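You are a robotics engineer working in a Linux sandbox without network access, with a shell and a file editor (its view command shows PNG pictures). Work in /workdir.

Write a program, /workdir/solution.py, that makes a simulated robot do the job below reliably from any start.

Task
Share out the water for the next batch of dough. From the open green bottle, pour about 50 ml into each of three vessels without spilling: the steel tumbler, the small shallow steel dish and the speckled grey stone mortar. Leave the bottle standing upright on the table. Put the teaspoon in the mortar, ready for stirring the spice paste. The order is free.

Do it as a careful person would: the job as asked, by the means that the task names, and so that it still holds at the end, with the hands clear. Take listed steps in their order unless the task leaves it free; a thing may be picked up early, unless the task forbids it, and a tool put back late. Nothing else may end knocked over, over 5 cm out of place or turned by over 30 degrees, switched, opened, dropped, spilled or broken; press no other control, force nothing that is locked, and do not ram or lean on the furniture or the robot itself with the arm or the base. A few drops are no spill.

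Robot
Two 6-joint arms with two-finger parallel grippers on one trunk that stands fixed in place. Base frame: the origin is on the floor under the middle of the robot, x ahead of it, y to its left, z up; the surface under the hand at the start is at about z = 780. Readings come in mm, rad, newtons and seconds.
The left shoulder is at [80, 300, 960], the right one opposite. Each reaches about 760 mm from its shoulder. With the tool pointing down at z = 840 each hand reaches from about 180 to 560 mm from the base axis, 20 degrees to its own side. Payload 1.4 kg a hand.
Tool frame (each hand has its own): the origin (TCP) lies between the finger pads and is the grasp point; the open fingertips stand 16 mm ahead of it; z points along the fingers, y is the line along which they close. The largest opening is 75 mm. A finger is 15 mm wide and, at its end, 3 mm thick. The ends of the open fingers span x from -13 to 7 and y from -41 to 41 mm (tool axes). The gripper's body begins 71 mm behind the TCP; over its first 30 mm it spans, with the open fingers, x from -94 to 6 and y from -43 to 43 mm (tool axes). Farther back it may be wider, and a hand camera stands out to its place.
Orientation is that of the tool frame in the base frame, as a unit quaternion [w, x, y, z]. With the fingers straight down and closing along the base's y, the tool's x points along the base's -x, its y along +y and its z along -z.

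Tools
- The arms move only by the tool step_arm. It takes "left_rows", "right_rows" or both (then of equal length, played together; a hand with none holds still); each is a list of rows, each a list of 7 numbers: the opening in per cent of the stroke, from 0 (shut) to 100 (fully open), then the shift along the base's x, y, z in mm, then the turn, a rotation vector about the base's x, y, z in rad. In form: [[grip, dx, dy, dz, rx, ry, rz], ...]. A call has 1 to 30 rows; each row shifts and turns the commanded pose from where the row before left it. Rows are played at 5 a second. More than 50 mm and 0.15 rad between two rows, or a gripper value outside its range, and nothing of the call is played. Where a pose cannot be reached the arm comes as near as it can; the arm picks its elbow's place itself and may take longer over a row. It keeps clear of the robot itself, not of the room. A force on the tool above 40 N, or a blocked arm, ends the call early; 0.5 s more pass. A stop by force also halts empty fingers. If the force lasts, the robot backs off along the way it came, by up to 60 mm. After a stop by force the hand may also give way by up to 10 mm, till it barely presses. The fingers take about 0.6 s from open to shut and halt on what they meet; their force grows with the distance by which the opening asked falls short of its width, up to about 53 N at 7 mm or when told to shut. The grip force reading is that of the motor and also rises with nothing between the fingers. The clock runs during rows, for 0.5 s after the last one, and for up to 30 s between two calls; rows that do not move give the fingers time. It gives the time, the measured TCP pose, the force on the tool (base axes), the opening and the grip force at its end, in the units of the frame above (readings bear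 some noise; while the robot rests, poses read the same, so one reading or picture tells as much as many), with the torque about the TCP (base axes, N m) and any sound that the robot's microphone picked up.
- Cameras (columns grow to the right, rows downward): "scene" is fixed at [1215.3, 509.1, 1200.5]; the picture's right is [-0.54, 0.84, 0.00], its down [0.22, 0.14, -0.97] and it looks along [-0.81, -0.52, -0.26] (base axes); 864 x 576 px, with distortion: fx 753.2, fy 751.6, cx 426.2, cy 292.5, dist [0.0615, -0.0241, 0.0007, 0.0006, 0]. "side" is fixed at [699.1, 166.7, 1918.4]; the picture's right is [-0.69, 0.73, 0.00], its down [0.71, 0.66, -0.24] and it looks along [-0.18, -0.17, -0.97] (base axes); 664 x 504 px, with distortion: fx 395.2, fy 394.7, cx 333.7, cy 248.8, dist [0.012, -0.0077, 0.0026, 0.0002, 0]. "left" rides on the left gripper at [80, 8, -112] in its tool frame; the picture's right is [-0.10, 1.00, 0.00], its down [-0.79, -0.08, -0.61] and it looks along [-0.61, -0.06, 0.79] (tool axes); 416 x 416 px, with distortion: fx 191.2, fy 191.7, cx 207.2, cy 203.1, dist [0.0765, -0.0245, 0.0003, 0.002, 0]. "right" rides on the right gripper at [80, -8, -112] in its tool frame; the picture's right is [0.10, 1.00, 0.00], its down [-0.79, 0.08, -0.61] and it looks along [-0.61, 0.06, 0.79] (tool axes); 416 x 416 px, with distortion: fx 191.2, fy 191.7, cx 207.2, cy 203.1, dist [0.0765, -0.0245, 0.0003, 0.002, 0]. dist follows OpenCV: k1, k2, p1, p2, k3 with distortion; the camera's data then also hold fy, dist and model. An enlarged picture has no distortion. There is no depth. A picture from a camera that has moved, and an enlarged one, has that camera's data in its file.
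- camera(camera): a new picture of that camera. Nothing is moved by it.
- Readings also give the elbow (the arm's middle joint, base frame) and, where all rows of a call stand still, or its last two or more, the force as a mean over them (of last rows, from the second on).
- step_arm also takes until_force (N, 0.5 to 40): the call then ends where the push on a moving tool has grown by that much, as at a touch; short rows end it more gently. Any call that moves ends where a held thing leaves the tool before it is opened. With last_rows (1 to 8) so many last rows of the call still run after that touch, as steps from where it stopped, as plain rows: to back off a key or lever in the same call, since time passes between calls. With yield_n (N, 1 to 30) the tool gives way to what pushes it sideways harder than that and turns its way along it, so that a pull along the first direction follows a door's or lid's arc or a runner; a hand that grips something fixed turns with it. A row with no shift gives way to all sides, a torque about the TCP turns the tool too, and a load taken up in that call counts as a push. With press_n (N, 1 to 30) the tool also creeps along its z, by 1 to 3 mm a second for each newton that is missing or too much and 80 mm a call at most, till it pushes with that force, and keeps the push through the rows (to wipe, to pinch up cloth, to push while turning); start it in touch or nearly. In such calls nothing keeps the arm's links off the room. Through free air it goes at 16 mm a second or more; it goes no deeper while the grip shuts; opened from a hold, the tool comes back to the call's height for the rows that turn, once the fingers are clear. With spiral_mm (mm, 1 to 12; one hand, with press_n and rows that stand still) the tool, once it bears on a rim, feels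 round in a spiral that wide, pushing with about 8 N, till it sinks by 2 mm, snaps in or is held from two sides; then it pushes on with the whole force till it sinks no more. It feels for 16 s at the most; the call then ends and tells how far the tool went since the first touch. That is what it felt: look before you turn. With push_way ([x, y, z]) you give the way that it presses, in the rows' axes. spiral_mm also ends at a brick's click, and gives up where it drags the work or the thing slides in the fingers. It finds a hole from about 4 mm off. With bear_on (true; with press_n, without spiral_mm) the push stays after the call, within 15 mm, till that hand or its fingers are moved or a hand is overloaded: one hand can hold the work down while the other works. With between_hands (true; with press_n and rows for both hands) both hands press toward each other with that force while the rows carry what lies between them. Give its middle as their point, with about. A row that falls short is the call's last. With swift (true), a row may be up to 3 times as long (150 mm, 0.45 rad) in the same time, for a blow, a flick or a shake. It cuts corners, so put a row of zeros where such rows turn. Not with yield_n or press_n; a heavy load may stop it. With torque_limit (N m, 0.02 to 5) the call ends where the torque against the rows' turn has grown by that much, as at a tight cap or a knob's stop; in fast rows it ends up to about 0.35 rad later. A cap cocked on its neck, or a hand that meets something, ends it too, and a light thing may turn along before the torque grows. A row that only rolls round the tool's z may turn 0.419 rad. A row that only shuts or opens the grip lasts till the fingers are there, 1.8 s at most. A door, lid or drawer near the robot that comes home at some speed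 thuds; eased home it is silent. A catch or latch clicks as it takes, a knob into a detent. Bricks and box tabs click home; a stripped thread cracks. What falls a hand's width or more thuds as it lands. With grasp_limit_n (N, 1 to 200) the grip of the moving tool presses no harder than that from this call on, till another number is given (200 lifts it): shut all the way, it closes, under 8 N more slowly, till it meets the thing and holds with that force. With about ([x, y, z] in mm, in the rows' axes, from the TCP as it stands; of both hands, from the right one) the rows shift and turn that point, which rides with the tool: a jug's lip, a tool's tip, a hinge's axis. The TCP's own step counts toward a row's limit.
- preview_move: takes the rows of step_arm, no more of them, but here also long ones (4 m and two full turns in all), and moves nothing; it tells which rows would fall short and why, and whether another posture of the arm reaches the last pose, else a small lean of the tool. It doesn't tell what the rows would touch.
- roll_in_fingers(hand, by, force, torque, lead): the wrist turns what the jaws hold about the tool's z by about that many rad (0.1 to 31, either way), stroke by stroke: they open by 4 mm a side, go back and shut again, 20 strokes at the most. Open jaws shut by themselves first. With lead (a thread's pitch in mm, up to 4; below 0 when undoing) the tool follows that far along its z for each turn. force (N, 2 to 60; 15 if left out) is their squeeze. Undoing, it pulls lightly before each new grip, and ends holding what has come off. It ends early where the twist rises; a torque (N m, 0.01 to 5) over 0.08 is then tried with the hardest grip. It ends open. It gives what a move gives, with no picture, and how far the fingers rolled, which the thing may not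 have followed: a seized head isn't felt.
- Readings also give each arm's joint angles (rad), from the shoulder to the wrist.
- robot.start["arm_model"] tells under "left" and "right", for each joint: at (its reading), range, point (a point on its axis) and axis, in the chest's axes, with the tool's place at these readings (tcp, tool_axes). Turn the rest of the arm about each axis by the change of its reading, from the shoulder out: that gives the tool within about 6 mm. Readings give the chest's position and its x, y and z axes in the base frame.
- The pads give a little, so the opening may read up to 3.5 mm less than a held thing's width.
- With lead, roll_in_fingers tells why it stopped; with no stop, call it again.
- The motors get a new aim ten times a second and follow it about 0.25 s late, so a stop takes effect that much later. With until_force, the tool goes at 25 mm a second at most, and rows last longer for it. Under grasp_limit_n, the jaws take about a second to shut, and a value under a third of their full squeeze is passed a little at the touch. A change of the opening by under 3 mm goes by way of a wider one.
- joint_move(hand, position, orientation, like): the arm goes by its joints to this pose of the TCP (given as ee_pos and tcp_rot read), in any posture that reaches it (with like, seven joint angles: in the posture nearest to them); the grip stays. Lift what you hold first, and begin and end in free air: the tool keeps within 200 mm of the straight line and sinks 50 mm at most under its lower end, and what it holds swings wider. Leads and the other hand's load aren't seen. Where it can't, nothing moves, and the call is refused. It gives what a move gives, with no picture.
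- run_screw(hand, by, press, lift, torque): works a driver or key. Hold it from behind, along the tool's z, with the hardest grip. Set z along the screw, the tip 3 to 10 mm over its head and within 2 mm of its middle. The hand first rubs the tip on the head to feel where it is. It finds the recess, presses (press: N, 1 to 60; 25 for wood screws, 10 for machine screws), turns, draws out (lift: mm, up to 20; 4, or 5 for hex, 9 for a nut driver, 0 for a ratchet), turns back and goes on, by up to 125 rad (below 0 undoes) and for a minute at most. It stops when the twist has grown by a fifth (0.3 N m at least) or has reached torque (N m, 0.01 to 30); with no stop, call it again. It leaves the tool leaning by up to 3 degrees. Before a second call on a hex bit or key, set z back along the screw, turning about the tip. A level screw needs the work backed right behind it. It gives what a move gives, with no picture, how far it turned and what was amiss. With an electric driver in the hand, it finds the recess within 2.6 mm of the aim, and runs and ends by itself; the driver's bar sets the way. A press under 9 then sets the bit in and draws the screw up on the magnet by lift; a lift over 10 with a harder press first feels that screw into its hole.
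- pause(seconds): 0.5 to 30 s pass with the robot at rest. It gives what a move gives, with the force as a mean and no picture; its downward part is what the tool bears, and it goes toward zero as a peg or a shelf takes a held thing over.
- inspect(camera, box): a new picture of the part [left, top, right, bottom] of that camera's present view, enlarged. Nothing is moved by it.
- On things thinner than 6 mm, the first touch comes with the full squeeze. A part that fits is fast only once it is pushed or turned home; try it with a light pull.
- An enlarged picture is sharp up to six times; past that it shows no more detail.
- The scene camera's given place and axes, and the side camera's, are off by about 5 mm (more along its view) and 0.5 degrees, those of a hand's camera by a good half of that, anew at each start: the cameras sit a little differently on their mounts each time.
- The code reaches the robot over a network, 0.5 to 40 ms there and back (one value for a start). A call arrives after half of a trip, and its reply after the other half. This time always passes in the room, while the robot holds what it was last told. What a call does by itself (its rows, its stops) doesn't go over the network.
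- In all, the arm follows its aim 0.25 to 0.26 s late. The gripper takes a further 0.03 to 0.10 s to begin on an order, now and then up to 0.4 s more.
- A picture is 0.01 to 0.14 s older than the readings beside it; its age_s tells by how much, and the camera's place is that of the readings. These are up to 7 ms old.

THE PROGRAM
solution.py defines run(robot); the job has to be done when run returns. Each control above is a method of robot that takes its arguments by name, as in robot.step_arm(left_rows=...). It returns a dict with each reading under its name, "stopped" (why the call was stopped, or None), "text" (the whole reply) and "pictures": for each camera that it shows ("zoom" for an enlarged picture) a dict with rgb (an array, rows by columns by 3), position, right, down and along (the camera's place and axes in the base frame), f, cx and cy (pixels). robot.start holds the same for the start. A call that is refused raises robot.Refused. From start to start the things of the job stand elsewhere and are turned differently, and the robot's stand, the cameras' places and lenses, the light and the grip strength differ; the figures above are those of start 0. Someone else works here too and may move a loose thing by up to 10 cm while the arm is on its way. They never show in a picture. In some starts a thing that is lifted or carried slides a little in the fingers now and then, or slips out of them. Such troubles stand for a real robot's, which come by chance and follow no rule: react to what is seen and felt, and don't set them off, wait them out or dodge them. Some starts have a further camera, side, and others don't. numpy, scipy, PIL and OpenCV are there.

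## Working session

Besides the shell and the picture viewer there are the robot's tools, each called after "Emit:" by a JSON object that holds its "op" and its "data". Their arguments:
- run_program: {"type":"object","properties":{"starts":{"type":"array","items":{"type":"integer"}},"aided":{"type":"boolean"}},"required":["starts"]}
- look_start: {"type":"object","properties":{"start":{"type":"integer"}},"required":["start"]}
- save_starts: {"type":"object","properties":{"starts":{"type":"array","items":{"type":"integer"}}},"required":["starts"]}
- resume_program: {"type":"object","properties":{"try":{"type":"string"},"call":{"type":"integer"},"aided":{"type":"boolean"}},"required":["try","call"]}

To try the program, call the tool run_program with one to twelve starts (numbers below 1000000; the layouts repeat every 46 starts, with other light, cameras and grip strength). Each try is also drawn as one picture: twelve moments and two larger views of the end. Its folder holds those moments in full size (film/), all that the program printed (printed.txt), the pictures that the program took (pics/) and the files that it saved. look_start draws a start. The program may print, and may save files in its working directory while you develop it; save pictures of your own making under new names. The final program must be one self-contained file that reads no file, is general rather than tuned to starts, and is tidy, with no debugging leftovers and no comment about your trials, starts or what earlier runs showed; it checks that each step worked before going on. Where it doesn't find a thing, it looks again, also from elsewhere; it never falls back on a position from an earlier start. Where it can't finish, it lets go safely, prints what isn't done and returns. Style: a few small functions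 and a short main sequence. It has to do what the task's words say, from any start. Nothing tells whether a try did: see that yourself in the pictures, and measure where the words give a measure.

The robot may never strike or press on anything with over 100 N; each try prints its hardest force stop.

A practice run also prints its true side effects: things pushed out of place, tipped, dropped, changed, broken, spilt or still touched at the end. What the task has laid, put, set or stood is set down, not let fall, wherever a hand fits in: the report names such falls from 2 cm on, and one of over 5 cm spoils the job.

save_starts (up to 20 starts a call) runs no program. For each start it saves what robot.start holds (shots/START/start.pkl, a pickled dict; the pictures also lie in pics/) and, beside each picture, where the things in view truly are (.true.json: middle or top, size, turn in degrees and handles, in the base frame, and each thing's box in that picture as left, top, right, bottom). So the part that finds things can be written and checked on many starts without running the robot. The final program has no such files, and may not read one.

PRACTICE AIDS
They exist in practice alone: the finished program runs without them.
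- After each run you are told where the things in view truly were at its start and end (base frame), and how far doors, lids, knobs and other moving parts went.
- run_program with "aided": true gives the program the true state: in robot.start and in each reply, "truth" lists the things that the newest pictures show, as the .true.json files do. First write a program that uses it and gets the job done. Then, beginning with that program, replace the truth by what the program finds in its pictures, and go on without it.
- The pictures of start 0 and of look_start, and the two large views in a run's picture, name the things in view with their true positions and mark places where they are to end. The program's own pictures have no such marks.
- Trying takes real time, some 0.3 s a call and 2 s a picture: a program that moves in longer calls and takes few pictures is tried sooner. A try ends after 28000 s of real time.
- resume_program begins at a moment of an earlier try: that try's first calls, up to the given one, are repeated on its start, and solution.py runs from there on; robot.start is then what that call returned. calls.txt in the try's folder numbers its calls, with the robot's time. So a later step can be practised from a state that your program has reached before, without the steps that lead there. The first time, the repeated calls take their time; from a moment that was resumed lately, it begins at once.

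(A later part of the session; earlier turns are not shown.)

Emit:
{"op": "run_program", "data": {"starts": [1,35,46,2], "aided": true}}

```text
start 1: the program ran to its end; ended at 365 s after 262 calls; force stops 0; side effects: none; picture: runs/012_start1/film.png
truly, at the start (base frame, mm): green water bottle middle [308.0, -183.0, 907.0], turned -7.0 degrees; steel tumbler middle [623.0, -182.0, 828.0], turned 138.0 degrees; small steel dish middle [476.0, -1.0, 795.0], turned 138.0 degrees; mortar middle [465.0, -240.0, 825.0], turned 112.0 degrees; work table top [805.0, 350.0, 780.0], turned -90.0 degrees; teaspoon middle [299.0, -289.0, 787.0], turned -145.0 degrees; bottle cap middle [330.0, -40.0, 789.0], turned -90.0 degrees; striped board middle [672.0, 359.0, 788.0], turned -73.0 degrees; hanging ring middle [622.0, 513.0, 785.0], turned to -0.4 degrees (shut -1.0, open 100.0); dough strand middle [710.0, 355.0, 798.0]; kitchen scale tare button middle [654.0, -455.0, 799.0], slid to -0.0 (shut 0.0, open 2.0); dough scrap middle [726.0, 84.0, 794.0]; dough lump middle [780.0, 138.0, 812.0]; steel mixing bowl middle [785.0, 98.0, 821.0], turned -90.0 degrees
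truly, at the end (base frame, mm): green water bottle middle [494.0, 148.0, 907.0], turned 57.0 degrees; steel tumbler middle [623.0, -182.0, 828.0], turned 138.0 degrees; small steel dish middle [476.0, -1.0, 795.0], turned 138.0 degrees; mortar middle [465.0, -240.0, 825.0], turned 112.0 degrees; work table top [805.0, 350.0, 780.0], turned -90.0 degrees; teaspoon middle [498.0, -248.0, 855.0], turned 140.0 degrees
truly, parts that move: hanging ring turns from -1 (shut) to 100 (open) degrees: -0.4 at the start, -0.4 to -0.4 on the way, -0.4 at the end; kitchen scale tare button slides from 0 (shut) to 2 (open) mm: -0 at the start, -0 to -0 on the way, -0 at the end
365 real 838 Ll 181 m 166 m 129 t 98 t 83 d 28 Sr in=True

start 35: the program ran to its end; ended at 454 s after 298 calls; force stops 0; side effects: teaspoon on the floor; picture: runs/012_start35/film.png
truly, at the start (base frame, mm): green water bottle middle [529.0, -167.0, 907.0], turned 78.0 degrees; steel tumbler middle [575.0, -54.0, 828.0], turned 10.0 degrees; small steel dish middle [360.0, 43.0, 795.0], turned 65.0 degrees; mortar middle [487.0, -520.0, 825.0], turned -38.0 degrees; work table top [805.0, 300.0, 780.0], turned -90.0 degrees; teaspoon middle [322.0, -197.0, 787.0], turned 95.0 degrees; bottle cap middle [330.0, -90.0, 789.0], turned -90.0 degrees; striped board middle [672.0, 309.0, 788.0], turned -73.0 degrees; hanging ring middle [622.0, 463.0, 785.0], turned to -0.4 degrees (shut -1.0, open 100.0); dough strand middle [710.0, 305.0, 798.0]; kitchen scale tare button middle [654.0, -505.0, 799.0], slid to -0.0 (shut 0.0, open 2.0); kitchen scale middle [740.0, -450.0, 789.0], turned -90.0 degrees; dough scrap middle [726.0, 34.0, 794.0]; dough lump middle [780.0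, 88.0, 812.0]; dough ring middle [824.0, 369.0, 786.0]; dough ring middle [828.0, 344.0, 786.0]
truly, at the end (base frame, mm): green water bottle middle [349.0, 223.0, 907.0], turned 111.0 degrees; steel tumbler middle [575.0, -54.0, 828.0], turned 10.0 degrees; small steel dish middle [360.0, 43.0, 795.0], turned 65.0 degrees; mortar middle [487.0, -520.0, 825.0], turned -38.0 degrees; work table top [805.0, 300.0, 780.0], turned -90.0 degrees; teaspoon middle [339.0, -592.0, 7.0], turned 15.0 degrees; pail lid middle [600.0, 720.0, 1048.0], turned -90.0 degrees
truly, parts that move: hanging ring turns from -1 (shut) to 100 (open) degrees: -0.4 at the start, -0.4 to -0.4 on the way, -0.4 at the end; kitchen scale tare button slides from 0 (shut) to 2 (open) mm: -0 at the start, -0 to -0 on the way, -0 at the end
340 spoon: the right arm was stopped (stopped in row 14 (right hand): the held thing left the tool; the commanded pose is now the measured one)
381 spoon: no hand can get at the spoon
409 spoon: no hand can get at the spoon
427 spoon: no hand can get at the spoon
440 spoon: no hand can get at the spoon
454 spoon: no hand can get at the spoon
454 Not done: spoon
454 real 993 Lr 185 m 185 m 143 m 123 t 86 t 68 d 18 Sr in=False

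start 46: the program ran to its end; ended at 520 s after 405 calls; force stops 0; side effects: bottle tipped; oil dish was pushed out of place; bottle is still touched; picture: runs/012_start46/film.png
truly, at the start (base frame, mm): green water bottle middle [320.0, -188.0, 907.0], turned 103.0 degrees; steel tumbler middle [511.0, -135.0, 828.0], turned -168.0 degrees; small steel dish middle [434.0, 46.0, 795.0], turned -66.0 degrees; mortar middle [457.0, -432.0, 825.0], turned -164.0 degrees; work table top [805.0, 300.0, 780.0], turned -90.0 degrees; teaspoon middle [298.0, -422.0, 787.0], turned 89.0 degrees; bottle cap middle [330.0, -90.0, 789.0], turned -90.0 degrees; striped board middle [672.0, 309.0, 788.0], turned -73.0 degrees; hanging ring middle [622.0, 463.0, 785.0], turned to -0.4 degrees (shut -1.0, open 100.0); dough strand middle [710.0, 305.0, 798.0]; kitchen scale tare button middle [654.0, -505.0, 799.0], slid to -0.0 (shut 0.0, open 2.0); kitchen scale middle [740.0, -450.0, 789.0], turned -90.0 degrees; dough scrap middle [726.0, 34.0, 794.0]; dough lump middle [780.0, 88.0, 812.0]
truly, at the end (base frame, mm): green water bottle middle [272.0, -454.0, 1060.0], turned 43.0 degrees; steel tumbler middle [469.0, -150.0, 828.0], turned -173.0 degrees; small steel dish middle [287.0, 68.0, 795.0], turned 37.0 degrees; mortar middle [457.0, -432.0, 825.0], turned -164.0 degrees; work table top [805.0, 300.0, 780.0], turned -90.0 degrees; teaspoon middle [298.0, -422.0, 787.0], turned 89.0 degrees; pail lid middle [600.0, 720.0, 1048.0], turned -90.0 degrees
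truly, parts that move: hanging ring turns from -1 (shut) to 100 (open) degrees: -0.4 at the start, -0.4 to -0.4 on the way, -0.4 at the end; kitchen scale tare button slides from 0 (shut) to 2 (open) mm: -0 at the start, -0 to -0 on the way, -0 at the end; pail handle turns from 0 (shut) to 200 (open) degrees: -0 at the start, -0 to -0 on the way, -0 at the end
320 dish: the right arm was stopped (stopped in row 1 (right hand): the held thing left the tool; the commanded pose is now the measured one)
345 dish: the bottle is not to be seen in the hand
380 dish: the right arm was stopped (stopped in row 4 (right hand): the arm was blocked; the commanded pose is now the measured one)
392 dish: the right arm was stopped (stopped in row 4 (right hand): the arm was blocked; the commanded pose is now the measured one)
405 dish: the right arm was stopped (stopped in row 3 (right hand): the arm was blocked; the commanded pose is now the measured one)
417 dish: the right arm was stopped (stopped in row 3 (right hand): the arm was blocked; the commanded pose is now the measured one)
417 Not done: dish
430 bottle: the right arm was stopped (stopped in row 4 (right hand): the arm was blocked; the commanded pose is now the measured one)
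442 bottle: the right arm was stopped (stopped in row 4 (right hand): the arm was blocked; the commanded pose is now the measured one)
456 bottle: the right arm was stopped (stopped in row 4 (right hand): the arm was blocked; the commanded pose is now the measured one)
459 bottle: no free spot for the bottle
463 bottle: no free spot for the bottle
466 bottle: no free spot for the bottle
466 Not done: bottle
466 spoon: no free way for the right arm
477 spoon: no free way for the right arm
484 spoon: no free way for the right arm
497 spoon: no free way for the right arm
502 spoon: no free way for the right arm
510 spoon: no free way for the right arm
510 Not done: spoon
520 real 1036 LrN Lr 177 m 163 m 127 t 101 t 69 dx dx

start 2: the program ran to its end; ended at 396 s after 287 calls; force stops 0; side effects: teaspoon on the floor; picture: runs/012_start2/film.png
truly, at the start (base frame, mm): green water bottle middle [711.0, -112.0, 907.0], turned 123.0 degrees; steel tumbler middle [636.0, -33.0, 828.0], turned 24.0 degrees; small steel dish middle [414.0, -37.0, 795.0], turned -69.0 degrees; mortar middle [788.0, -402.0, 825.0], turned 144.0 degrees; work table top [534.0, 463.0, 780.0], turned -45.0 degrees; teaspoon middle [677.0, -366.0, 787.0], turned -135.0 degrees; striped board middle [433.0, 376.0, 788.0], turned -28.0 degrees; dough strand middle [463.0, 400.0, 798.0]; bottle cap middle [474.0, -148.0, 789.0], turned -45.0 degrees; dough ring middle [519.0, 510.0, 786.0]; dough ring middle [540.0, 499.0, 786.0]; dough ring middle [499.0, 525.0, 786.0]; dough ring middle [563.0, 490.0, 786.0]; dough ring middle [481.0, 541.0, 786.0]; dough lump middle [666.0, 296.0, 812.0]; dough ring middle [588.0, 487.0, 786.0]
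truly, at the end (base frame, mm): green water bottle middle [401.0, 132.0, 907.0], turned 143.0 degrees; steel tumbler middle [636.0, -33.0, 828.0], turned 24.0 degrees; small steel dish middle [414.0, -37.0, 795.0], turned -69.0 degrees; mortar middle [788.0, -402.0, 825.0], turned 144.0 degrees; work table top [534.0, 463.0, 780.0], turned -45.0 degrees; teaspoon middle [436.0, -213.0, 8.0], turned -125.0 degrees; pail lid middle [93.0, 615.0, 1048.0], turned -45.0 degrees; white pail middle [93.0, 615.0, 916.0], turned -45.0 degrees; small steel tin lid middle [296.0, 656.0, 846.0], turned -45.0 degrees; pail handle middle [-12.0, 628.0, 982.0], turned to -0.0 degrees (shut 0.0, open 200.0); small steel tin middle [296.0, 656.0, 815.0], turned -45.0 degrees; dough strand middle [463.0, 400.0, 798.0]; striped board middle [433.0, 376.0, 788.0], turned -28.0 degrees
truly, parts that move: pail handle turns from 0 (shut) to 200 (open) degrees: -0 at the start, -0 to -0 on the way, -0 at the end; hanging ring turns from -1 (shut) to 100 (open) degrees: -0.4 at the start, -0.4 to -0.4 on the way, -0.4 at the end; kitchen scale tare button slides from 0 (shut) to 2 (open) mm: -0 at the start, -0 to -0 on the way, -0 at the end
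316 spoon: the spoon is not where it was
357 spoon: no hand can get at the spoon
377 spoon: no hand can get at the spoon
383 spoon: no hand can get at the spoon
388 spoon: no hand can get at the spoon
396 spoon: no hand can get at the spoon
396 Not done: spoon
396 real 828 Lr 180 m 171 m 126 t 100 t 77 d 26 Sr in=False
```

```bash
cd /workdir && for s in 35 2; do echo == $s; grep -n "" runs/012_start$s/log.txt | sed -n '/examine.*spoon/,$p' | cut -c1-230 | head -24; done; echo == 46; grep -E "TIP|GAUGE|grip|PRINT|jaws" runs/012_start46/log.txt | cut -c1-250 | head -50
```

```text
== 35
138:322 examine 3.0 spoon [ 314.3 -189.9  787. ] tilt 0.0 yaw 94 votes 1.57 true [322.0, -197.0, 787.0] yaw 95.0 tilt 0 z [780.0, 794.0] off [ 0.1  0.6 -0.3  3.5  3.7 -0.1]
139:325   settle r [ 317.4 -240.4  848.9] err(tool) [-1.  -0.1  0.2] [ 0.1 -0.   0.2] bias [ 0.4  0.1  0.6 -0.5 -0.   0.7]
140:325 examine 0.3 spoon [ 314.4 -190.2  787. ] tilt 0.0 yaw 94 votes 1.59 true [322.0, -197.0, 787.0] yaw 95.0 tilt 0 z [780.0, 794.0] off [ 0.1  0.7 -0.3  3.3  3.8 -0.1]
141:329   jaws r 40.0 29.8 [ 318.1 -240.9  847.4] err(tool) [-1.3  0.2  1.2] [ 0.1 -0.   0.2] bias [ 0.4  0.1  0.6 -0.5 -0.   0.7] call 251
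142:331   settle r [ 316.5 -240.   807.9] err(tool) [-0.3 -1.3  0.3] [ 0.2 -0.   0.3] bias [ 0.4  0.5  0.4 -0.5 -0.1  0.4]
143:334   jaws r 0 7.9 [ 315.1 -239.3  796.6] err(tool) [ 2.7 -2.7 -7.8] [0.5 0.9 0.3] bias [ 0.4  0.5  0.4 -0.5 -0.1  0.4] call 255
144:336 lift_spoon right 36
145:340 PRINT spoon: the right arm was stopped (stopped in row 14 (right hand): the held thing left the tool; the commanded pose is now the measured one)
146:343   jaws r 100 74.8 [ 504.6 -511.2 1073.7] err(tool) [1.6 0.  0.4] [-0.1  0.2 -0.2] bias [ 0.4  0.5  0.4 -0.5 -0.1  0.4] call 259
147:345   jaws l 100 75.0 [ 295.1  473.8 1200.3] err(tool) [ 0.8 -1.5  1.1] [0.2 0.  0.3] bias [0. 0. 0. 0. 0. 0.] call 261
148:345 in mortar False true [339.0, -592.0, 7.0] yaw 15.0 tilt 13 z [-3.0, 18.0] true [487.0, -520.0, 825.0] yaw -38.0 tilt 0 z [780.0, 870.0]
149:381 survey spoon [718.3  41.8 787. ] tilt 0.0 yaw 55 votes 0.41 true [339.0, -592.0, 7.0] yaw 15.0 tilt 13 z [-3.0, 18.0]
150:381 survey bottle [347.2 231.8 906.8] tilt 0.0 votes 4.33 true [349.0, 223.0, 907.0] yaw 111.0 tilt 0 z [780.0, 1034.0]
151:381 survey mortar [ 476.7 -514.7  823.8] tilt 0.0 votes 1.65 true [487.0, -520.0, 825.0] yaw -38.0 tilt 0 z [780.0, 870.0]
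152:381 survey tumbler [569.8 -48.7 827. ] tilt 0.0 votes 2.28 true [575.0, -54.0, 828.0] yaw 10.0 tilt 0 z [780.0, 875.0]
153:381 survey dish [356.1  51.2 795. ] tilt 0.0 votes 4.15 true [360.0, 43.0, 795.0] yaw 65.0 tilt 0 z [780.0, 811.0]
154:381    chest [-0.6 13.9 -2.8  0.  -0.7  0.4]
155:381    scene [-4.9 -0.7  8.5 -0.1  0.2  0.2]
156:381    left seat [-1.2 -0.5  0.1  0.1 -0.  -0. ]
157:381    left joints [-0.2  0.3  0.  -0.4  0.6 -3.3]
158:381    left camera [ 1.   0.7 -0.1 -0.5 -0.  -0.3]
159:381    right seat [ 1.2  0.8 -0.8 -0.1  0.   0. ]
160:381    right joints [ 0.1  0.8 -0.3  3.1  4.  -0.3]
161:381    right camera [-0.1 -0.2  1.2 -0.3  0.  -0. ]
== 2
122:284 examine 1.3 spoon [ 666.4 -368.2  787. ] tilt 0.0 yaw -134 votes 1.17 true [677.0, -366.0, 787.0] yaw -135.0 tilt 0 z [780.0, 794.0] off [ 0.1  0.1 -0.1  1.8  1.6  2.8]
123:287   settle r [ 661.6 -365.7  850.3] err(tool) [-0.4 -0.3 -3. ] [0.4 0.2 0.1] bias [-0.   0.5  0.6 -0.1  0.3 -0.1]
124:287 examine 0.2 spoon [ 666.5 -368.2  787. ] tilt 0.0 yaw -134 votes 1.10 true [677.0, -366.0, 787.0] yaw -135.0 tilt 0 z [780.0, 794.0] off [ 0.   0.1 -0.1  1.8  1.6  2.8]
125:290   jaws r 40.0 29.5 [ 661.3 -365.3  847.8] err(tool) [ 1.2  0.2 -1.3] [ 0.2  0.2 -0.2] bias [-0.   0.5  0.6 -0.1  0.3 -0.1] call 224
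126:292   settle r [ 661.5 -365.3  805.6] err(tool) [ 2.2  0.2 -0.4] [ 0.2  0.4 -0. ] bias [-0.1  1.   0.  -0.3 -0.  -0. ]
127:295   jaws r 0 2.0 [ 666.5 -365.2  794.4] err(tool) [-7.5 -1.1 -2.9] [ 0.  -1.  -0.3] bias [-0.1  1.   0.  -0.3 -0.  -0. ] call 228
128:297 lift_spoon right 64
129:304   settle r [ 559.5 -351.4  804.9] err(tool) [ 1.2 -0.4  1.7] [-0.  -0.2 -0.2] bias [ 0.3  0.7 -0.2 -0.1  0.6 -0.1]
130:307   jaws r 40.0 29.9 [ 562.7 -351.9  794.6] err(tool) [-6.6  2.8 -4.2] [-0.5 -1.1  0.4] bias [ 0.3  0.7 -0.2 -0.1  0.6 -0.1] call 235
131:310   jaws r 100 74.9 [ 558.1 -351.8  863.1] err(tool) [ 6.8 -1.6  7.2] [ 0.8 -0.5 -1.1] bias [ 0.3  0.7 -0.2 -0.1  0.6 -0.1] call 237
132:316   settle r [ 534.5 -387.3  827.7] err(tool) [ 20.3 -20.   47.5] [ 8.7  3.5 -2.4] bias [-0.1  0.9 -8.   5.8 -0.3 -0. ]
133:316 PRINT spoon: the spoon is not where it was
134:319   jaws r 100 74.9 [ 534.6 -387.5  827.9] err(tool) [ 20.  -20.   47.4] [ 8.7  3.5 -2.4] bias [-0.1  0.9 -8.   5.8 -0.3 -0. ] call 247
135:322   jaws l 100 75.0 [ 292.5  464.9 1198. ] err(tool) [-1.2 -0.5  1.2] [ 0.2 -0.3  0.4] bias [0. 0. 0. 0. 0. 0.] call 250
136:322 in mortar False true [436.0, -213.0, 8.0] yaw -125.0 tilt 176 z [-3.0, 19.0] true [788.0, -402.0, 825.0] yaw 144.0 tilt 0 z [780.0, 870.0]
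137:357 survey bottle [394.2 131.7 906.8] tilt 0.0 votes 4.31 true [401.0, 132.0, 907.0] yaw 143.0 tilt 0 z [780.0, 1034.0]
138:357 survey dish [406.4 -37.6 795. ] tilt 0.0 votes 3.53 true [414.0, -37.0, 795.0] yaw -69.0 tilt 0 z [780.0, 811.0]
139:357 survey spoon [698.9 279.7 787. ] tilt 0.0 yaw 119 votes 0.44 true [436.0, -213.0, 8.0] yaw -125.0 tilt 176 z [-3.0, 19.0]
140:357 survey tumbler [628.3 -34.2 827. ] tilt 0.0 votes 1.93 true [636.0, -33.0, 828.0] yaw 24.0 tilt 0 z [780.0, 875.0]
141:357 survey mortar [ 778.8 -404.7  823.8] tilt 0.0 votes 1.84 true [788.0, -402.0, 825.0] yaw 144.0 tilt 0 z [780.0, 870.0]
142:357    chest [-4.8  1.6 -1.4  0.1 -0.3 -0. ]
143:357    scene [-0.7 -1.9 -0.9 -0.  -0.3 -0.4]
144:357    left seat [ 0.5  0.1 -0.3 -0.   0.   0. ]
145:357    left joints [0.1 0.3 0.2 0.9 0.7 0.5]
== 46
72   jaws r 0 32.5 [ 329.4 -189.2 1024.9] err(tool) [-0.3 -0.3  2.1] [ 0.1 -0.6 -0.3] bias [ 0.1  0.1  0.7 -0.9  0.  -0.2] call 43
79 grip bottle [ 481.4 -257.9 1033.1] tilt 2.23 slide [105.5  84.6] -32.0 true [475.0, -254.0, 1034.0] yaw 91.0 tilt 1 z [907.0, 1162.0] | 
82 grip bottle [ 487.1 -255.4  929.2] tilt 0.39 slide [105.9  84.7] -32.2 true [481.0, -252.0, 931.0] yaw 92.0 tilt 1 z [803.0, 1058.0] | 
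87   jaws r 100 74.6 [ 494.5 -254.7 1025.7] err(tool) [ 0.3 -0.   0.3] [ 0.2 -0.1  0.1] bias [0. 0. 0. 0. 0. 0.] call 58
114   jaws r 0 71.5 [ 500.7 -248.4  890.5] err(tool) [1.4 0.6 0.7] [ 0.1  0.3 -0.1] bias [ 0.3 -0.2 -0.1 -0.1  0.3 -0. ] call 86
124 grip bottle [ 537.1  -90.  1117.1] tilt 0.53 slide [ 1.8 -2.2] 0.4 true [528.0, -88.0, 1117.0] yaw 96.0 tilt 1 z [990.0, 1245.0] | 
124 GAUGE 176.8 eq tilt 92.01 call 97
135 grip bottle [ 528.6 -319.4  988.2] tilt 83.29 slide [-6.5 -4.8] -1.0 true [524.0, -315.0, 992.0] yaw -1.0 tilt 83 z [935.0, 1048.0] | mortar [ 469.2 -430.8  823.8] tilt 0.0 votes 0.23 true [457.0, -432.0, 825.0] yaw -164.0 tilt 0 z [780.0, 870.0]
139 grip bottle [ 538.1 -310.5  947.3] tilt 89.79 slide [-1.5 -4.5] -0.6 true [531.0, -309.0, 950.0] yaw -29.0 tilt 90 z [907.0, 993.0] | mortar [ 468.1 -430.8  823.8] tilt 0.0 votes 0.29 true [457.0, -432.0, 825.0] yaw -164.0 tilt 0 z [780.0, 870.0]
146 grip bottle [ 536.5 -313.8  949. ] tilt 92.59 slide [-1.8 -4.5] -0.7 true [530.0, -312.0, 952.0] yaw -43.0 tilt 92 z [904.0, 1000.0] | 
151 TIP mortar right want 92.35 reached 92.59 spin 90 head -120 h 65 call 120
157 grip bottle [ 537.6  -90.3 1115.8] tilt 1.49 slide [ 2.  -6.4] -1.3 true [531.0, -89.0, 1115.0] yaw 93.0 tilt 1 z [987.0, 1242.0] | 
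157 GAUGE 163.4 eq tilt 92.48 call 128
168 grip bottle [ 536.3 -319.3  987.8] tilt 83.39 slide [-0.7 -4. ] -0.9 true [528.0, -318.0, 990.0] yaw 0.0 tilt 83 z [933.0, 1047.0] | mortar [ 468.9 -431.1  823.8] tilt 0.0 votes 0.31 true [457.0, -432.0, 825.0] yaw -164.0 tilt 0 z [780.0, 870.0]
172 grip bottle [ 536.3 -319.8  944.3] tilt 88.98 slide [-2.7 -3.5] -0.8 true [529.0, -318.0, 947.0] yaw -25.0 tilt 89 z [901.0, 992.0] | mortar [ 469.  -431.   823.8] tilt 0.0 votes 0.35 true [457.0, -432.0, 825.0] yaw -164.0 tilt 0 z [780.0, 870.0]
179 grip bottle [ 535.  -317.8  949.9] tilt 93.92 slide [-2.  -4.1] -1.0 true [528.0, -317.0, 953.0] yaw -49.0 tilt 94 z [901.0, 1004.0] | 
184 TIP mortar right want 93.96 reached 93.92 spin 90 head -120 h 65 call 150
189 grip bottle [ 536.4  -91.2 1104.3] tilt 1.36 slide [12.9 -5.2] -2.3 true [529.0, -91.0, 1103.0] yaw 91.0 tilt 1 z [976.0, 1231.0] | 
189 GAUGE 126.7 eq tilt 93.86 call 158
200 grip bottle [ 566.6 -254.9  993.8] tilt 82.62 slide [10.1 -3. ] -1.3 true [558.0, -258.0, 995.0] yaw 49.0 tilt 82 z [936.0, 1055.0] | tumbler [ 518.1 -133.7  827. ] tilt 0.0 votes 1.17 true [511.0, -135.0, 828.0] yaw -168.0 tilt 0 z [780.0, 875.0
203 grip bottle [ 565.2 -259.7  951.7] tilt 88.92 slide [10.4 -4. ] -1.8 true [558.0, -262.0, 953.0] yaw 25.0 tilt 89 z [907.0, 1000.0] | tumbler [ 518.3 -133.5  827. ] tilt 0.0 votes 1.41 true [511.0, -135.0, 828.0] yaw -168.0 tilt 0 z [780.0, 875.0
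211 grip bottle [ 565.  -258.7  957.2] tilt 94.84 slide [11.8 -3.4] -1.9 true [557.0, -262.0, 959.0] yaw -2.0 tilt 95 z [906.0, 1012.0] | 
216 TIP tumbler right want 94.72 reached 94.84 spin -90 head 110 h 65 call 178
221 grip bottle [ 538.8  -90.2 1105.2] tilt 0.43 slide [21.6 -3.7] -2.3 true [532.0, -89.0, 1105.0] yaw 92.0 tilt 1 z [978.0, 1233.0] | 
221 GAUGE 101.0 eq tilt 94.96 call 186
231 grip bottle [ 564.4 -260.5  995.7] tilt 82.70 slide [22.6 -2.9] -3.3 true [557.0, -263.0, 997.0] yaw 50.0 tilt 83 z [937.0, 1056.0] | tumbler [ 518.9 -133.3  827. ] tilt 0.0 votes 1.41 true [511.0, -135.0, 828.0] yaw -168.0 tilt 0 z [780.0, 875.0
234 grip bottle [ 566.7 -261.   953.2] tilt 89.19 slide [24.4 -2.3] -1.6 true [559.0, -264.0, 955.0] yaw 23.0 tilt 89 z [909.0, 1001.0] | tumbler [ 518.8 -133.2  827. ] tilt 0.0 votes 1.36 true [511.0, -135.0, 828.0] yaw -168.0 tilt 0 z [780.0, 875.0
243 grip bottle [ 564.2 -256.6  962.3] tilt 96.51 slide [24.6 -2. ] -2.2 true [556.0, -259.0, 964.0] yaw -7.0 tilt 96 z [908.0, 1021.0] | 
248 TIP tumbler right want 96.10 reached 96.51 spin -90 head 110 h 65 call 206
253 grip bottle [ 538.2  -91.3 1111.8] tilt 0.54 slide [27.1 -3.9] -2.1 true [531.0, -90.0, 1112.0] yaw 91.0 tilt 1 z [985.0, 1240.0] | 
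253 GAUGE 69.2 eq tilt 96.72 call 214
272 grip bottle [349.1 153.7 905.8] tilt 79.89 slide [32.9  2.9] -6.7 true [343.0, 156.0, 905.0] yaw 47.0 tilt 79 z [831.0, 978.0] | dish [437.7  46.5 795. ] tilt 0.0 votes 1.22 true [434.0, 46.0, 795.0] yaw -66.0 tilt 0 z [780.0, 811.0]
276 TIP dish right want 104.02 reached None spin 60 head -50 h 48 call 225
287 grip bottle [ 607.1 -257.  1036.6] tilt 0.87 slide [30.7  0.3] -6.3 true [601.0, -255.0, 1039.0] yaw 86.0 tilt 1 z [911.0, 1166.0] | 
291 grip bottle [ 608.8 -255.5  933.1] tilt 0.33 slide [29.2  1.2] -6.6 true [602.0, -256.0, 934.0] yaw 86.0 tilt 0 z [807.0, 1062.0] | 
296   jaws r 100 75.2 [ 618.7 -255.   920.2] err(tool) [ 0.2 -1.5 -0.1] [ 0.2 -0.1  0. ] bias [0. 0. 0. 0. 0. 0.] call 239
317   jaws r 0 70.9 [ 617.5 -252.4  892.2] err(tool) [-0.2  0.3 -0.6] [ 0.4 -0.1  0.1] bias [ 0.6  0.8 -0.4  0.1  0.9  0.3] call 264
320 PRINT dish: the right arm was stopped (stopped in row 1 (right hand): the held thing left the tool; the commanded pose is now the measured one)
323   jaws l 100 74.9 [ 293.5  460.3 1193.8] err(tool) [ 2.1 -1.  -0. ] [ 0.   0.5 -0.3] bias [0. 0. 0. 0. 0. 0.] call 269
345 PRINT dish: the bottle is not to be seen in the hand
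348   jaws l 100 74.9 [414.6 290.7 971.9] err(tool) [-1.4  0.8 -0.6] [0.6 0.3 0.6] bias [0. 0. 0. 0. 0. 0.] call 288
357 grip bottle [311.6 161.1 905.6] tilt 83.76 slide [36.5  9.7] 1.2 true [239.0, 235.0, 901.0] yaw 52.0 tilt 86 z [842.0, 959.0] | dish [399.9  55.4 795. ] tilt 0.0 votes 1.68 true [395.0, 56.0, 795.0] yaw -30.0 tilt 0 z [780.0, 811.0]
362 TIP dish right want 104.02 reached None spin 75 head -40 h 48 call 300
375 grip bottle [ 637.5 -230.6 1023.4] tilt 10.97 slide [46.5 17.3] -9.9 true [652.0, -225.0, 940.0] yaw 88.0 tilt 16 z [806.0, 1074.0] | 
380 PRINT dish: the right arm was stopped (stopped in row 4 (right hand): the arm was blocked; the commanded pose is now the measured one)
383   jaws l 100 74.9 [ 295.9  458.9 1192.1] err(tool) [ 3.4 -3.1  1.8] [ 0.5  1.3 -0.2] bias [0. 0. 0. 0. 0. 0.] call 314
388 grip bottle [ 603.4 -257.6 1039.2] tilt 4.28 slide [46.8 10.7] -5.5 true [595.0, -255.0, 951.0] yaw 86.0 tilt 1 z [823.0, 1079.0] | 
392 PRINT dish: the right arm was stopped (stopped in row 4 (right hand): the arm was blocked; the commanded pose is now the measured one)
396   jaws l 100 74.9 [ 296.1  458.7 1192.1] err(tool) [ 3.4 -3.5  1.8] [ 0.5  1.2 -0.3] bias [0. 0. 0. 0. 0. 0.] call 326
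401 grip bottle [ 597.9 -258.3 1035.2] tilt 3.84 slide [50.4 -0.4] -1.8 true [585.0, -259.0, 950.0] yaw 85.0 tilt 7 z [819.0, 1081.0] | 
```

View /workdir/runs/012_start46/film.png

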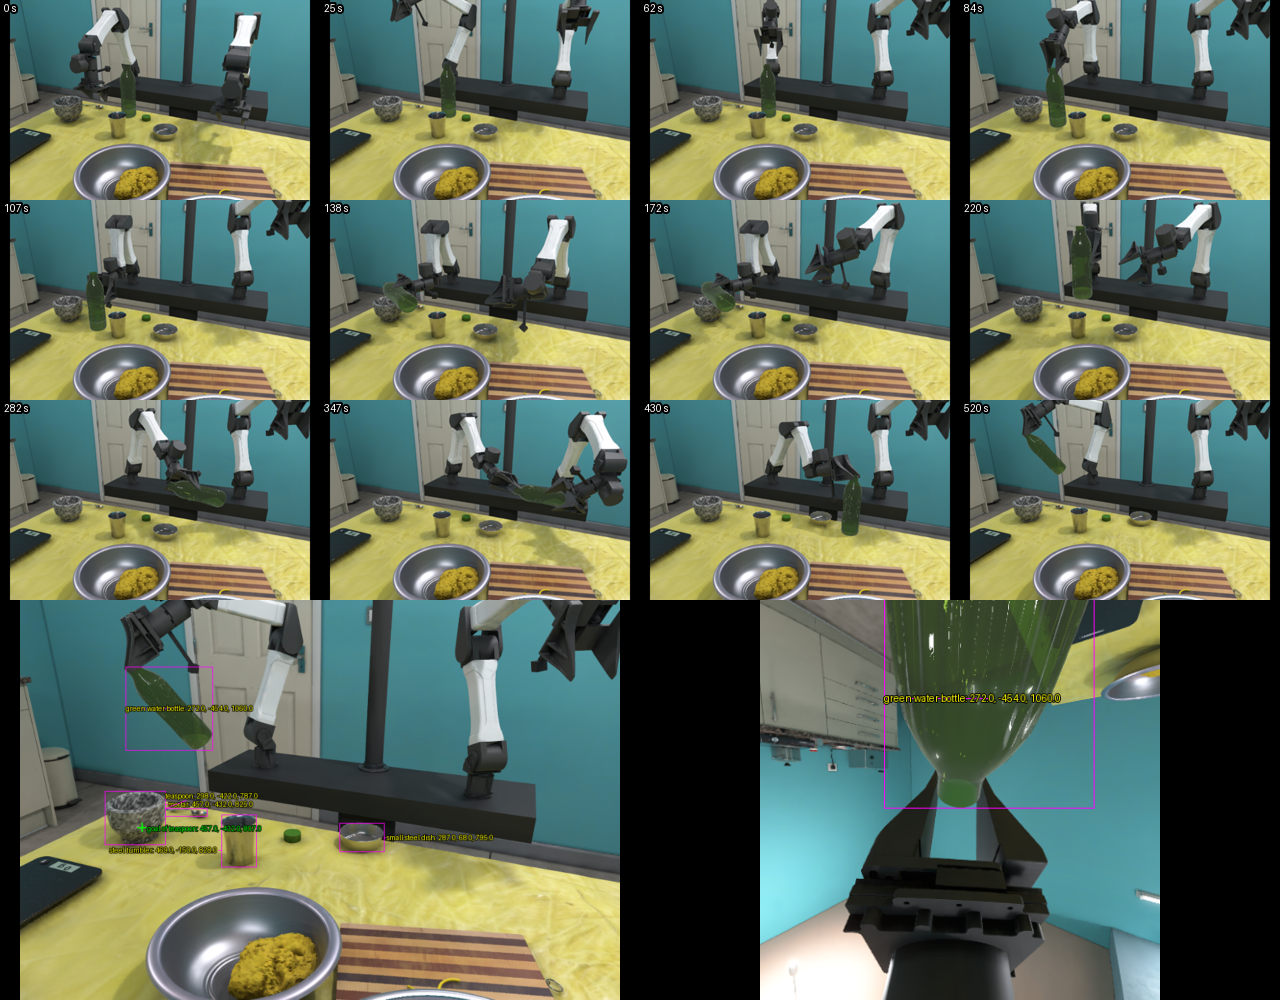

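```bash
cd /workdir && ls && ls runs | tail -20 && wc -l src/* && cat src/a_geom.py src/b_room.py
```

```text
__pycache__
build.sh
dev
mont.py
pics
prof.py
runs
shots
solution.py
src
src_old1
start0
summ.py
v
009_start2
009_start3
009_start4
009_start5
009_start6
009_start7
009_start8
009_start9
010_start0
010_start1
010_start3
010_start35
011_start0
011_start3
011_start46
011_start47
012_start1
012_start2
012_start35
012_start46
  151 src/a_geom.py
   44 src/b_room.py
  153 src/c_arm.py
  320 src/d_see.py
  214 src/e_know.py
  264 src/f_job.py
  225 src/g_spoon.py
 1371 total
"""Pour 50 ml from the green bottle into tumbler, dish and mortar, then put the teaspoon in the mortar.

Lengths are in mm, angles in degrees, volumes in ml. A pose is a 4 x 4 matrix in the base frame; most
functions take whole arrays of poses, so that many candidates are judged at once.
"""
from copy import copy
from functools import partial

import cv2
import numpy as np
from numpy.linalg import inv, norm
from scipy import ndimage
from scipy.spatial import cKDTree
from scipy.spatial.transform import Rotation

TABLE = 780.0
RANDOM = np.random.default_rng(0)


class Trouble(Exception):
    """A step did not work as planned."""


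# ---------------------------------------------------------------- geometry

def shift(x=0.0, y=0.0, z=0.0):
    vector = np.stack(np.broadcast_arrays(x, y, z), -1)
    pose = np.tile(np.eye(4), vector.shape[:-1] + (1, 1))
    pose[..., :3, 3] = vector
    return pose


def turn(axis, angle):
    i, j = {"x": (1, 2), "y": (2, 0), "z": (0, 1)}[axis]
    angle = np.radians(angle)
    pose = np.tile(np.eye(4), np.shape(angle) + (1, 1))
    pose[..., i, i] = pose[..., j, j] = np.cos(angle)
    pose[..., j, i], pose[..., i, j] = np.sin(angle), -np.sin(angle)
    return pose


def nudge(step):
    """The pose made of a shift and a rotation vector."""
    pose = shift(*step[:3])
    pose[:3, :3] = Rotation.from_rotvec(step[3:], degrees=True).as_matrix()
    return pose


def place(pose, points):
    return np.asarray(points, float) @ np.swapaxes(pose[..., :3, :3], -1, -2) + pose[..., None, :3, 3]


def tilt(pose):
    return np.degrees(np.arccos(np.clip(pose[..., 2, 2], -1, 1)))


def bearing(y, x):
    return np.degrees(np.arctan2(y, x))


def unit(vector):
    return vector / np.maximum(norm(vector, axis=-1, keepdims=True), 1e-9)


def blend(corners, along):
    """Points on the broken line through corners (..., count, size); along counts its legs."""
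    legs = np.clip(np.subtract.outer(along, np.arange(corners.shape[-2] - 1)), 0, 1)
    return corners[..., :1, :] + legs @ np.diff(corners, axis=-2)


def steps_between(poses):
    """Shifts and rotation vectors (rad) from each pose to the next."""
    turns = Rotation.from_matrix(poses[1:, :3, :3] @ np.swapaxes(poses[:-1, :3, :3], 1, 2))
    return np.hstack([np.diff(poses[:, :3, 3], axis=0), turns.as_rotvec()])


def step_sizes(steps):
    return np.maximum(norm(steps[:, :3], axis=1), 300 * norm(steps[:, 3:], axis=1))


def combinations(*axes):
    return [grid.ravel() for grid in np.meshgrid(*axes, indexing="ij")]


# ---------------------------------------------------------------- the robot's build

UPPER_ARM, FOREARM, WRIST, TOOL = 264.0, 252.3, 74.0, shift(44.1, 0, 166.4)
CHEST = shift(60, 0, 960)
JOINT_RANGE = np.array([[-110, 110], [-65, 118], [8, 161], [-74, 101.7], [-88, 88], [-118, 118]])
ARM_BALLS = {0: [(0, 0, 190, 50), (0, 0, 264, 52)],
             1: [(0, 0, z, 44) for z in (60, 125, 190, 250)],
             2: [(0, 0, 35, 45), (0, 0, 74, 45), (-66, 0, 72, 42)]}
HAND_BALLS = [(-44, 0, -140, 38), (-44, 0, -100, 36), (88, 0, -122, 19), (45, 0, -122, 12)] + [
    (x, y, -64, 24) for x in (-18, -72) for y in (-20, 20)]
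FINGER_BALLS = np.array([(-12, 16, -48, 22), (-50, 10, -46, 18), (-83, 8, -48, 14), (-16, 6, -14, 19), (-1, 2, 7, 9)])


def link_poses(seat, joints):
    """Poses of upper arm, forearm, wrist and tool for an arm that sits at this pose."""
    swing, shoulder, elbow, pitch, yaw, roll = np.moveaxis(joints, -1, 0)
    upper = seat @ turn("z", swing) @ shift(20) @ turn("y", shoulder)
    fore = upper @ shift(z=UPPER_ARM) @ turn("y", elbow)
    wrist = fore @ shift(z=FOREARM) @ turn("y", pitch)
    return upper, fore, wrist, wrist @ shift(z=WRIST) @ turn("x", yaw) @ turn("z", roll) @ TOOL


def solve_joints(seat, tool):
    """Inverse kinematics; a pose out of reach gives a negative elbow angle."""
    hand = inv(seat) @ tool @ inv(TOOL)
    swing = bearing(hand[..., 1, 3], hand[..., 0, 3])
    hand = turn("z", -swing) @ hand
    pitch = (bearing(hand[..., 0, 2], hand[..., 2, 2]) + 60) % 360 - 60
    out = hand[..., 0, 3] - 20 - WRIST * np.sin(np.radians(pitch))
    up = hand[..., 2, 3] - WRIST * np.cos(np.radians(pitch))
    cosine = (out ** 2 + up ** 2 - UPPER_ARM ** 2 - FOREARM ** 2) / (2 * UPPER_ARM * FOREARM)
    elbow = np.arccos(np.clip(cosine, -1, 1)) - np.maximum(cosine - 1, 0)
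    shoulder = bearing(out, up) - bearing(FOREARM * np.sin(elbow), UPPER_ARM + FOREARM * np.cos(elbow))
    yaw = -np.degrees(np.arcsin(np.clip(hand[..., 1, 2], -1, 1)))
    elbow = np.degrees(elbow)
    return np.stack([swing, shoulder, elbow, pitch - shoulder - elbow, yaw, bearing(hand[..., 1, 0], hand[..., 1, 1])], -1)


def joint_margin(joints):
    return np.minimum(joints - JOINT_RANGE[:, 0], JOINT_RANGE[:, 1] - joints).min(-1)


def place_balls(pose, balls):
    balls = np.array(balls, float).reshape(-1, 4)
    centres = place(pose, balls[:, :3])
    return np.concatenate([centres, np.broadcast_to(balls[:, 3:], centres.shape[:-1] + (1,))], -1)


class Errors:
    """How far the robot's own figures are off, six numbers to a part, as learnt from the pictures so far.
    spread is a root of their covariance; it never shrinks to nothing, since they change with the posture."""

    DOUBTS = {"chest": (10, 6, 2, 0.3, 0.7, 0.2), "scene": (4, 4, 6, 0.4, 0.4, 0.4)}
    for side in ("left", "right"):
        DOUBTS.update({side + " seat": (1, 1, 1, 0.1, 0.1, 0.1), side + " joints": (0.2, 0.3, 0.3, 2.5, 2, 2),
                       side + " camera": (1.2, 1.2, 1.2, 0.3, 0.3, 0.3)})

    def __init__(self):
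        self.spread = np.diag(np.ravel(list(self.DOUBTS.values())))
        self.values = np.zeros(len(self.spread))

    def __getitem__(self, part):
        return self.values.reshape(-1, 6)[list(self.DOUBTS).index(part)]

    def narrow(self, share):
        drift = [np.multiply(doubt, 0.1 if "joints" in part else 0.03) for part, doubt in self.DOUBTS.items()]
        self.spread = np.linalg.cholesky(self.spread @ share @ self.spread.T + np.diag(np.ravel(drift) ** 2))

# ---------------------------------------------------------------- free space

CELL = 4.0
GRID_X, GRID_Y = np.meshgrid(np.arange(-200, 1000, CELL), np.arange(-800, 800, CELL), indexing="ij")
ROOMY = 40.0


def cell_of(x, y):
    return (np.clip(np.rint((x - GRID_X[0, 0]) / CELL), 0, GRID_X.shape[0] - 1).astype(int),
            np.clip(np.rint((y - GRID_Y[0, 0]) / CELL), 0, GRID_X.shape[1] - 1).astype(int))


def block(footprint, top):
    """An obstacle: the distance from its footprint on the grid, and the height of its top."""
    return ndimage.distance_transform_edt(~footprint) * CELL if footprint.any() else GRID_X * 0 + 1e3, top


def disc(x, y, radius):
    return np.hypot(GRID_X - x, GRID_Y - y) <= radius


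def fixed_blocks():
    return {"table": block(GRID_X > -1e3, TABLE),
            "trunk": block((np.abs(GRID_X - 60) < 122) & (np.abs(GRID_Y) < 425), 852),
            "pole": block(disc(-25, 0, 34), 2000),
            "shoulders": block(disc(70, 300, 50) | disc(70, -300, 50), 1000)}


def clearance(blocks, balls):
    """The least gap between each set of balls and the obstacles."""
    cell = cell_of(balls[..., 0], balls[..., 1])
    gaps = [np.hypot(distance[cell], np.maximum(balls[..., 2] - top, 0)) for distance, top in blocks.values()]
    return (np.min(gaps, 0) - balls[..., 3]).min(-1)


def gap_between(balls, others):
    others = others.reshape(-1, 4)
    distance, nearest = cKDTree(others[:, :3]).query(balls[..., :3])
    return (distance - others[nearest, 3] - balls[..., 3]).min(-1)


def without(blocks, *names):
    return {name: value for name, value in blocks.items() if name not in names}
```

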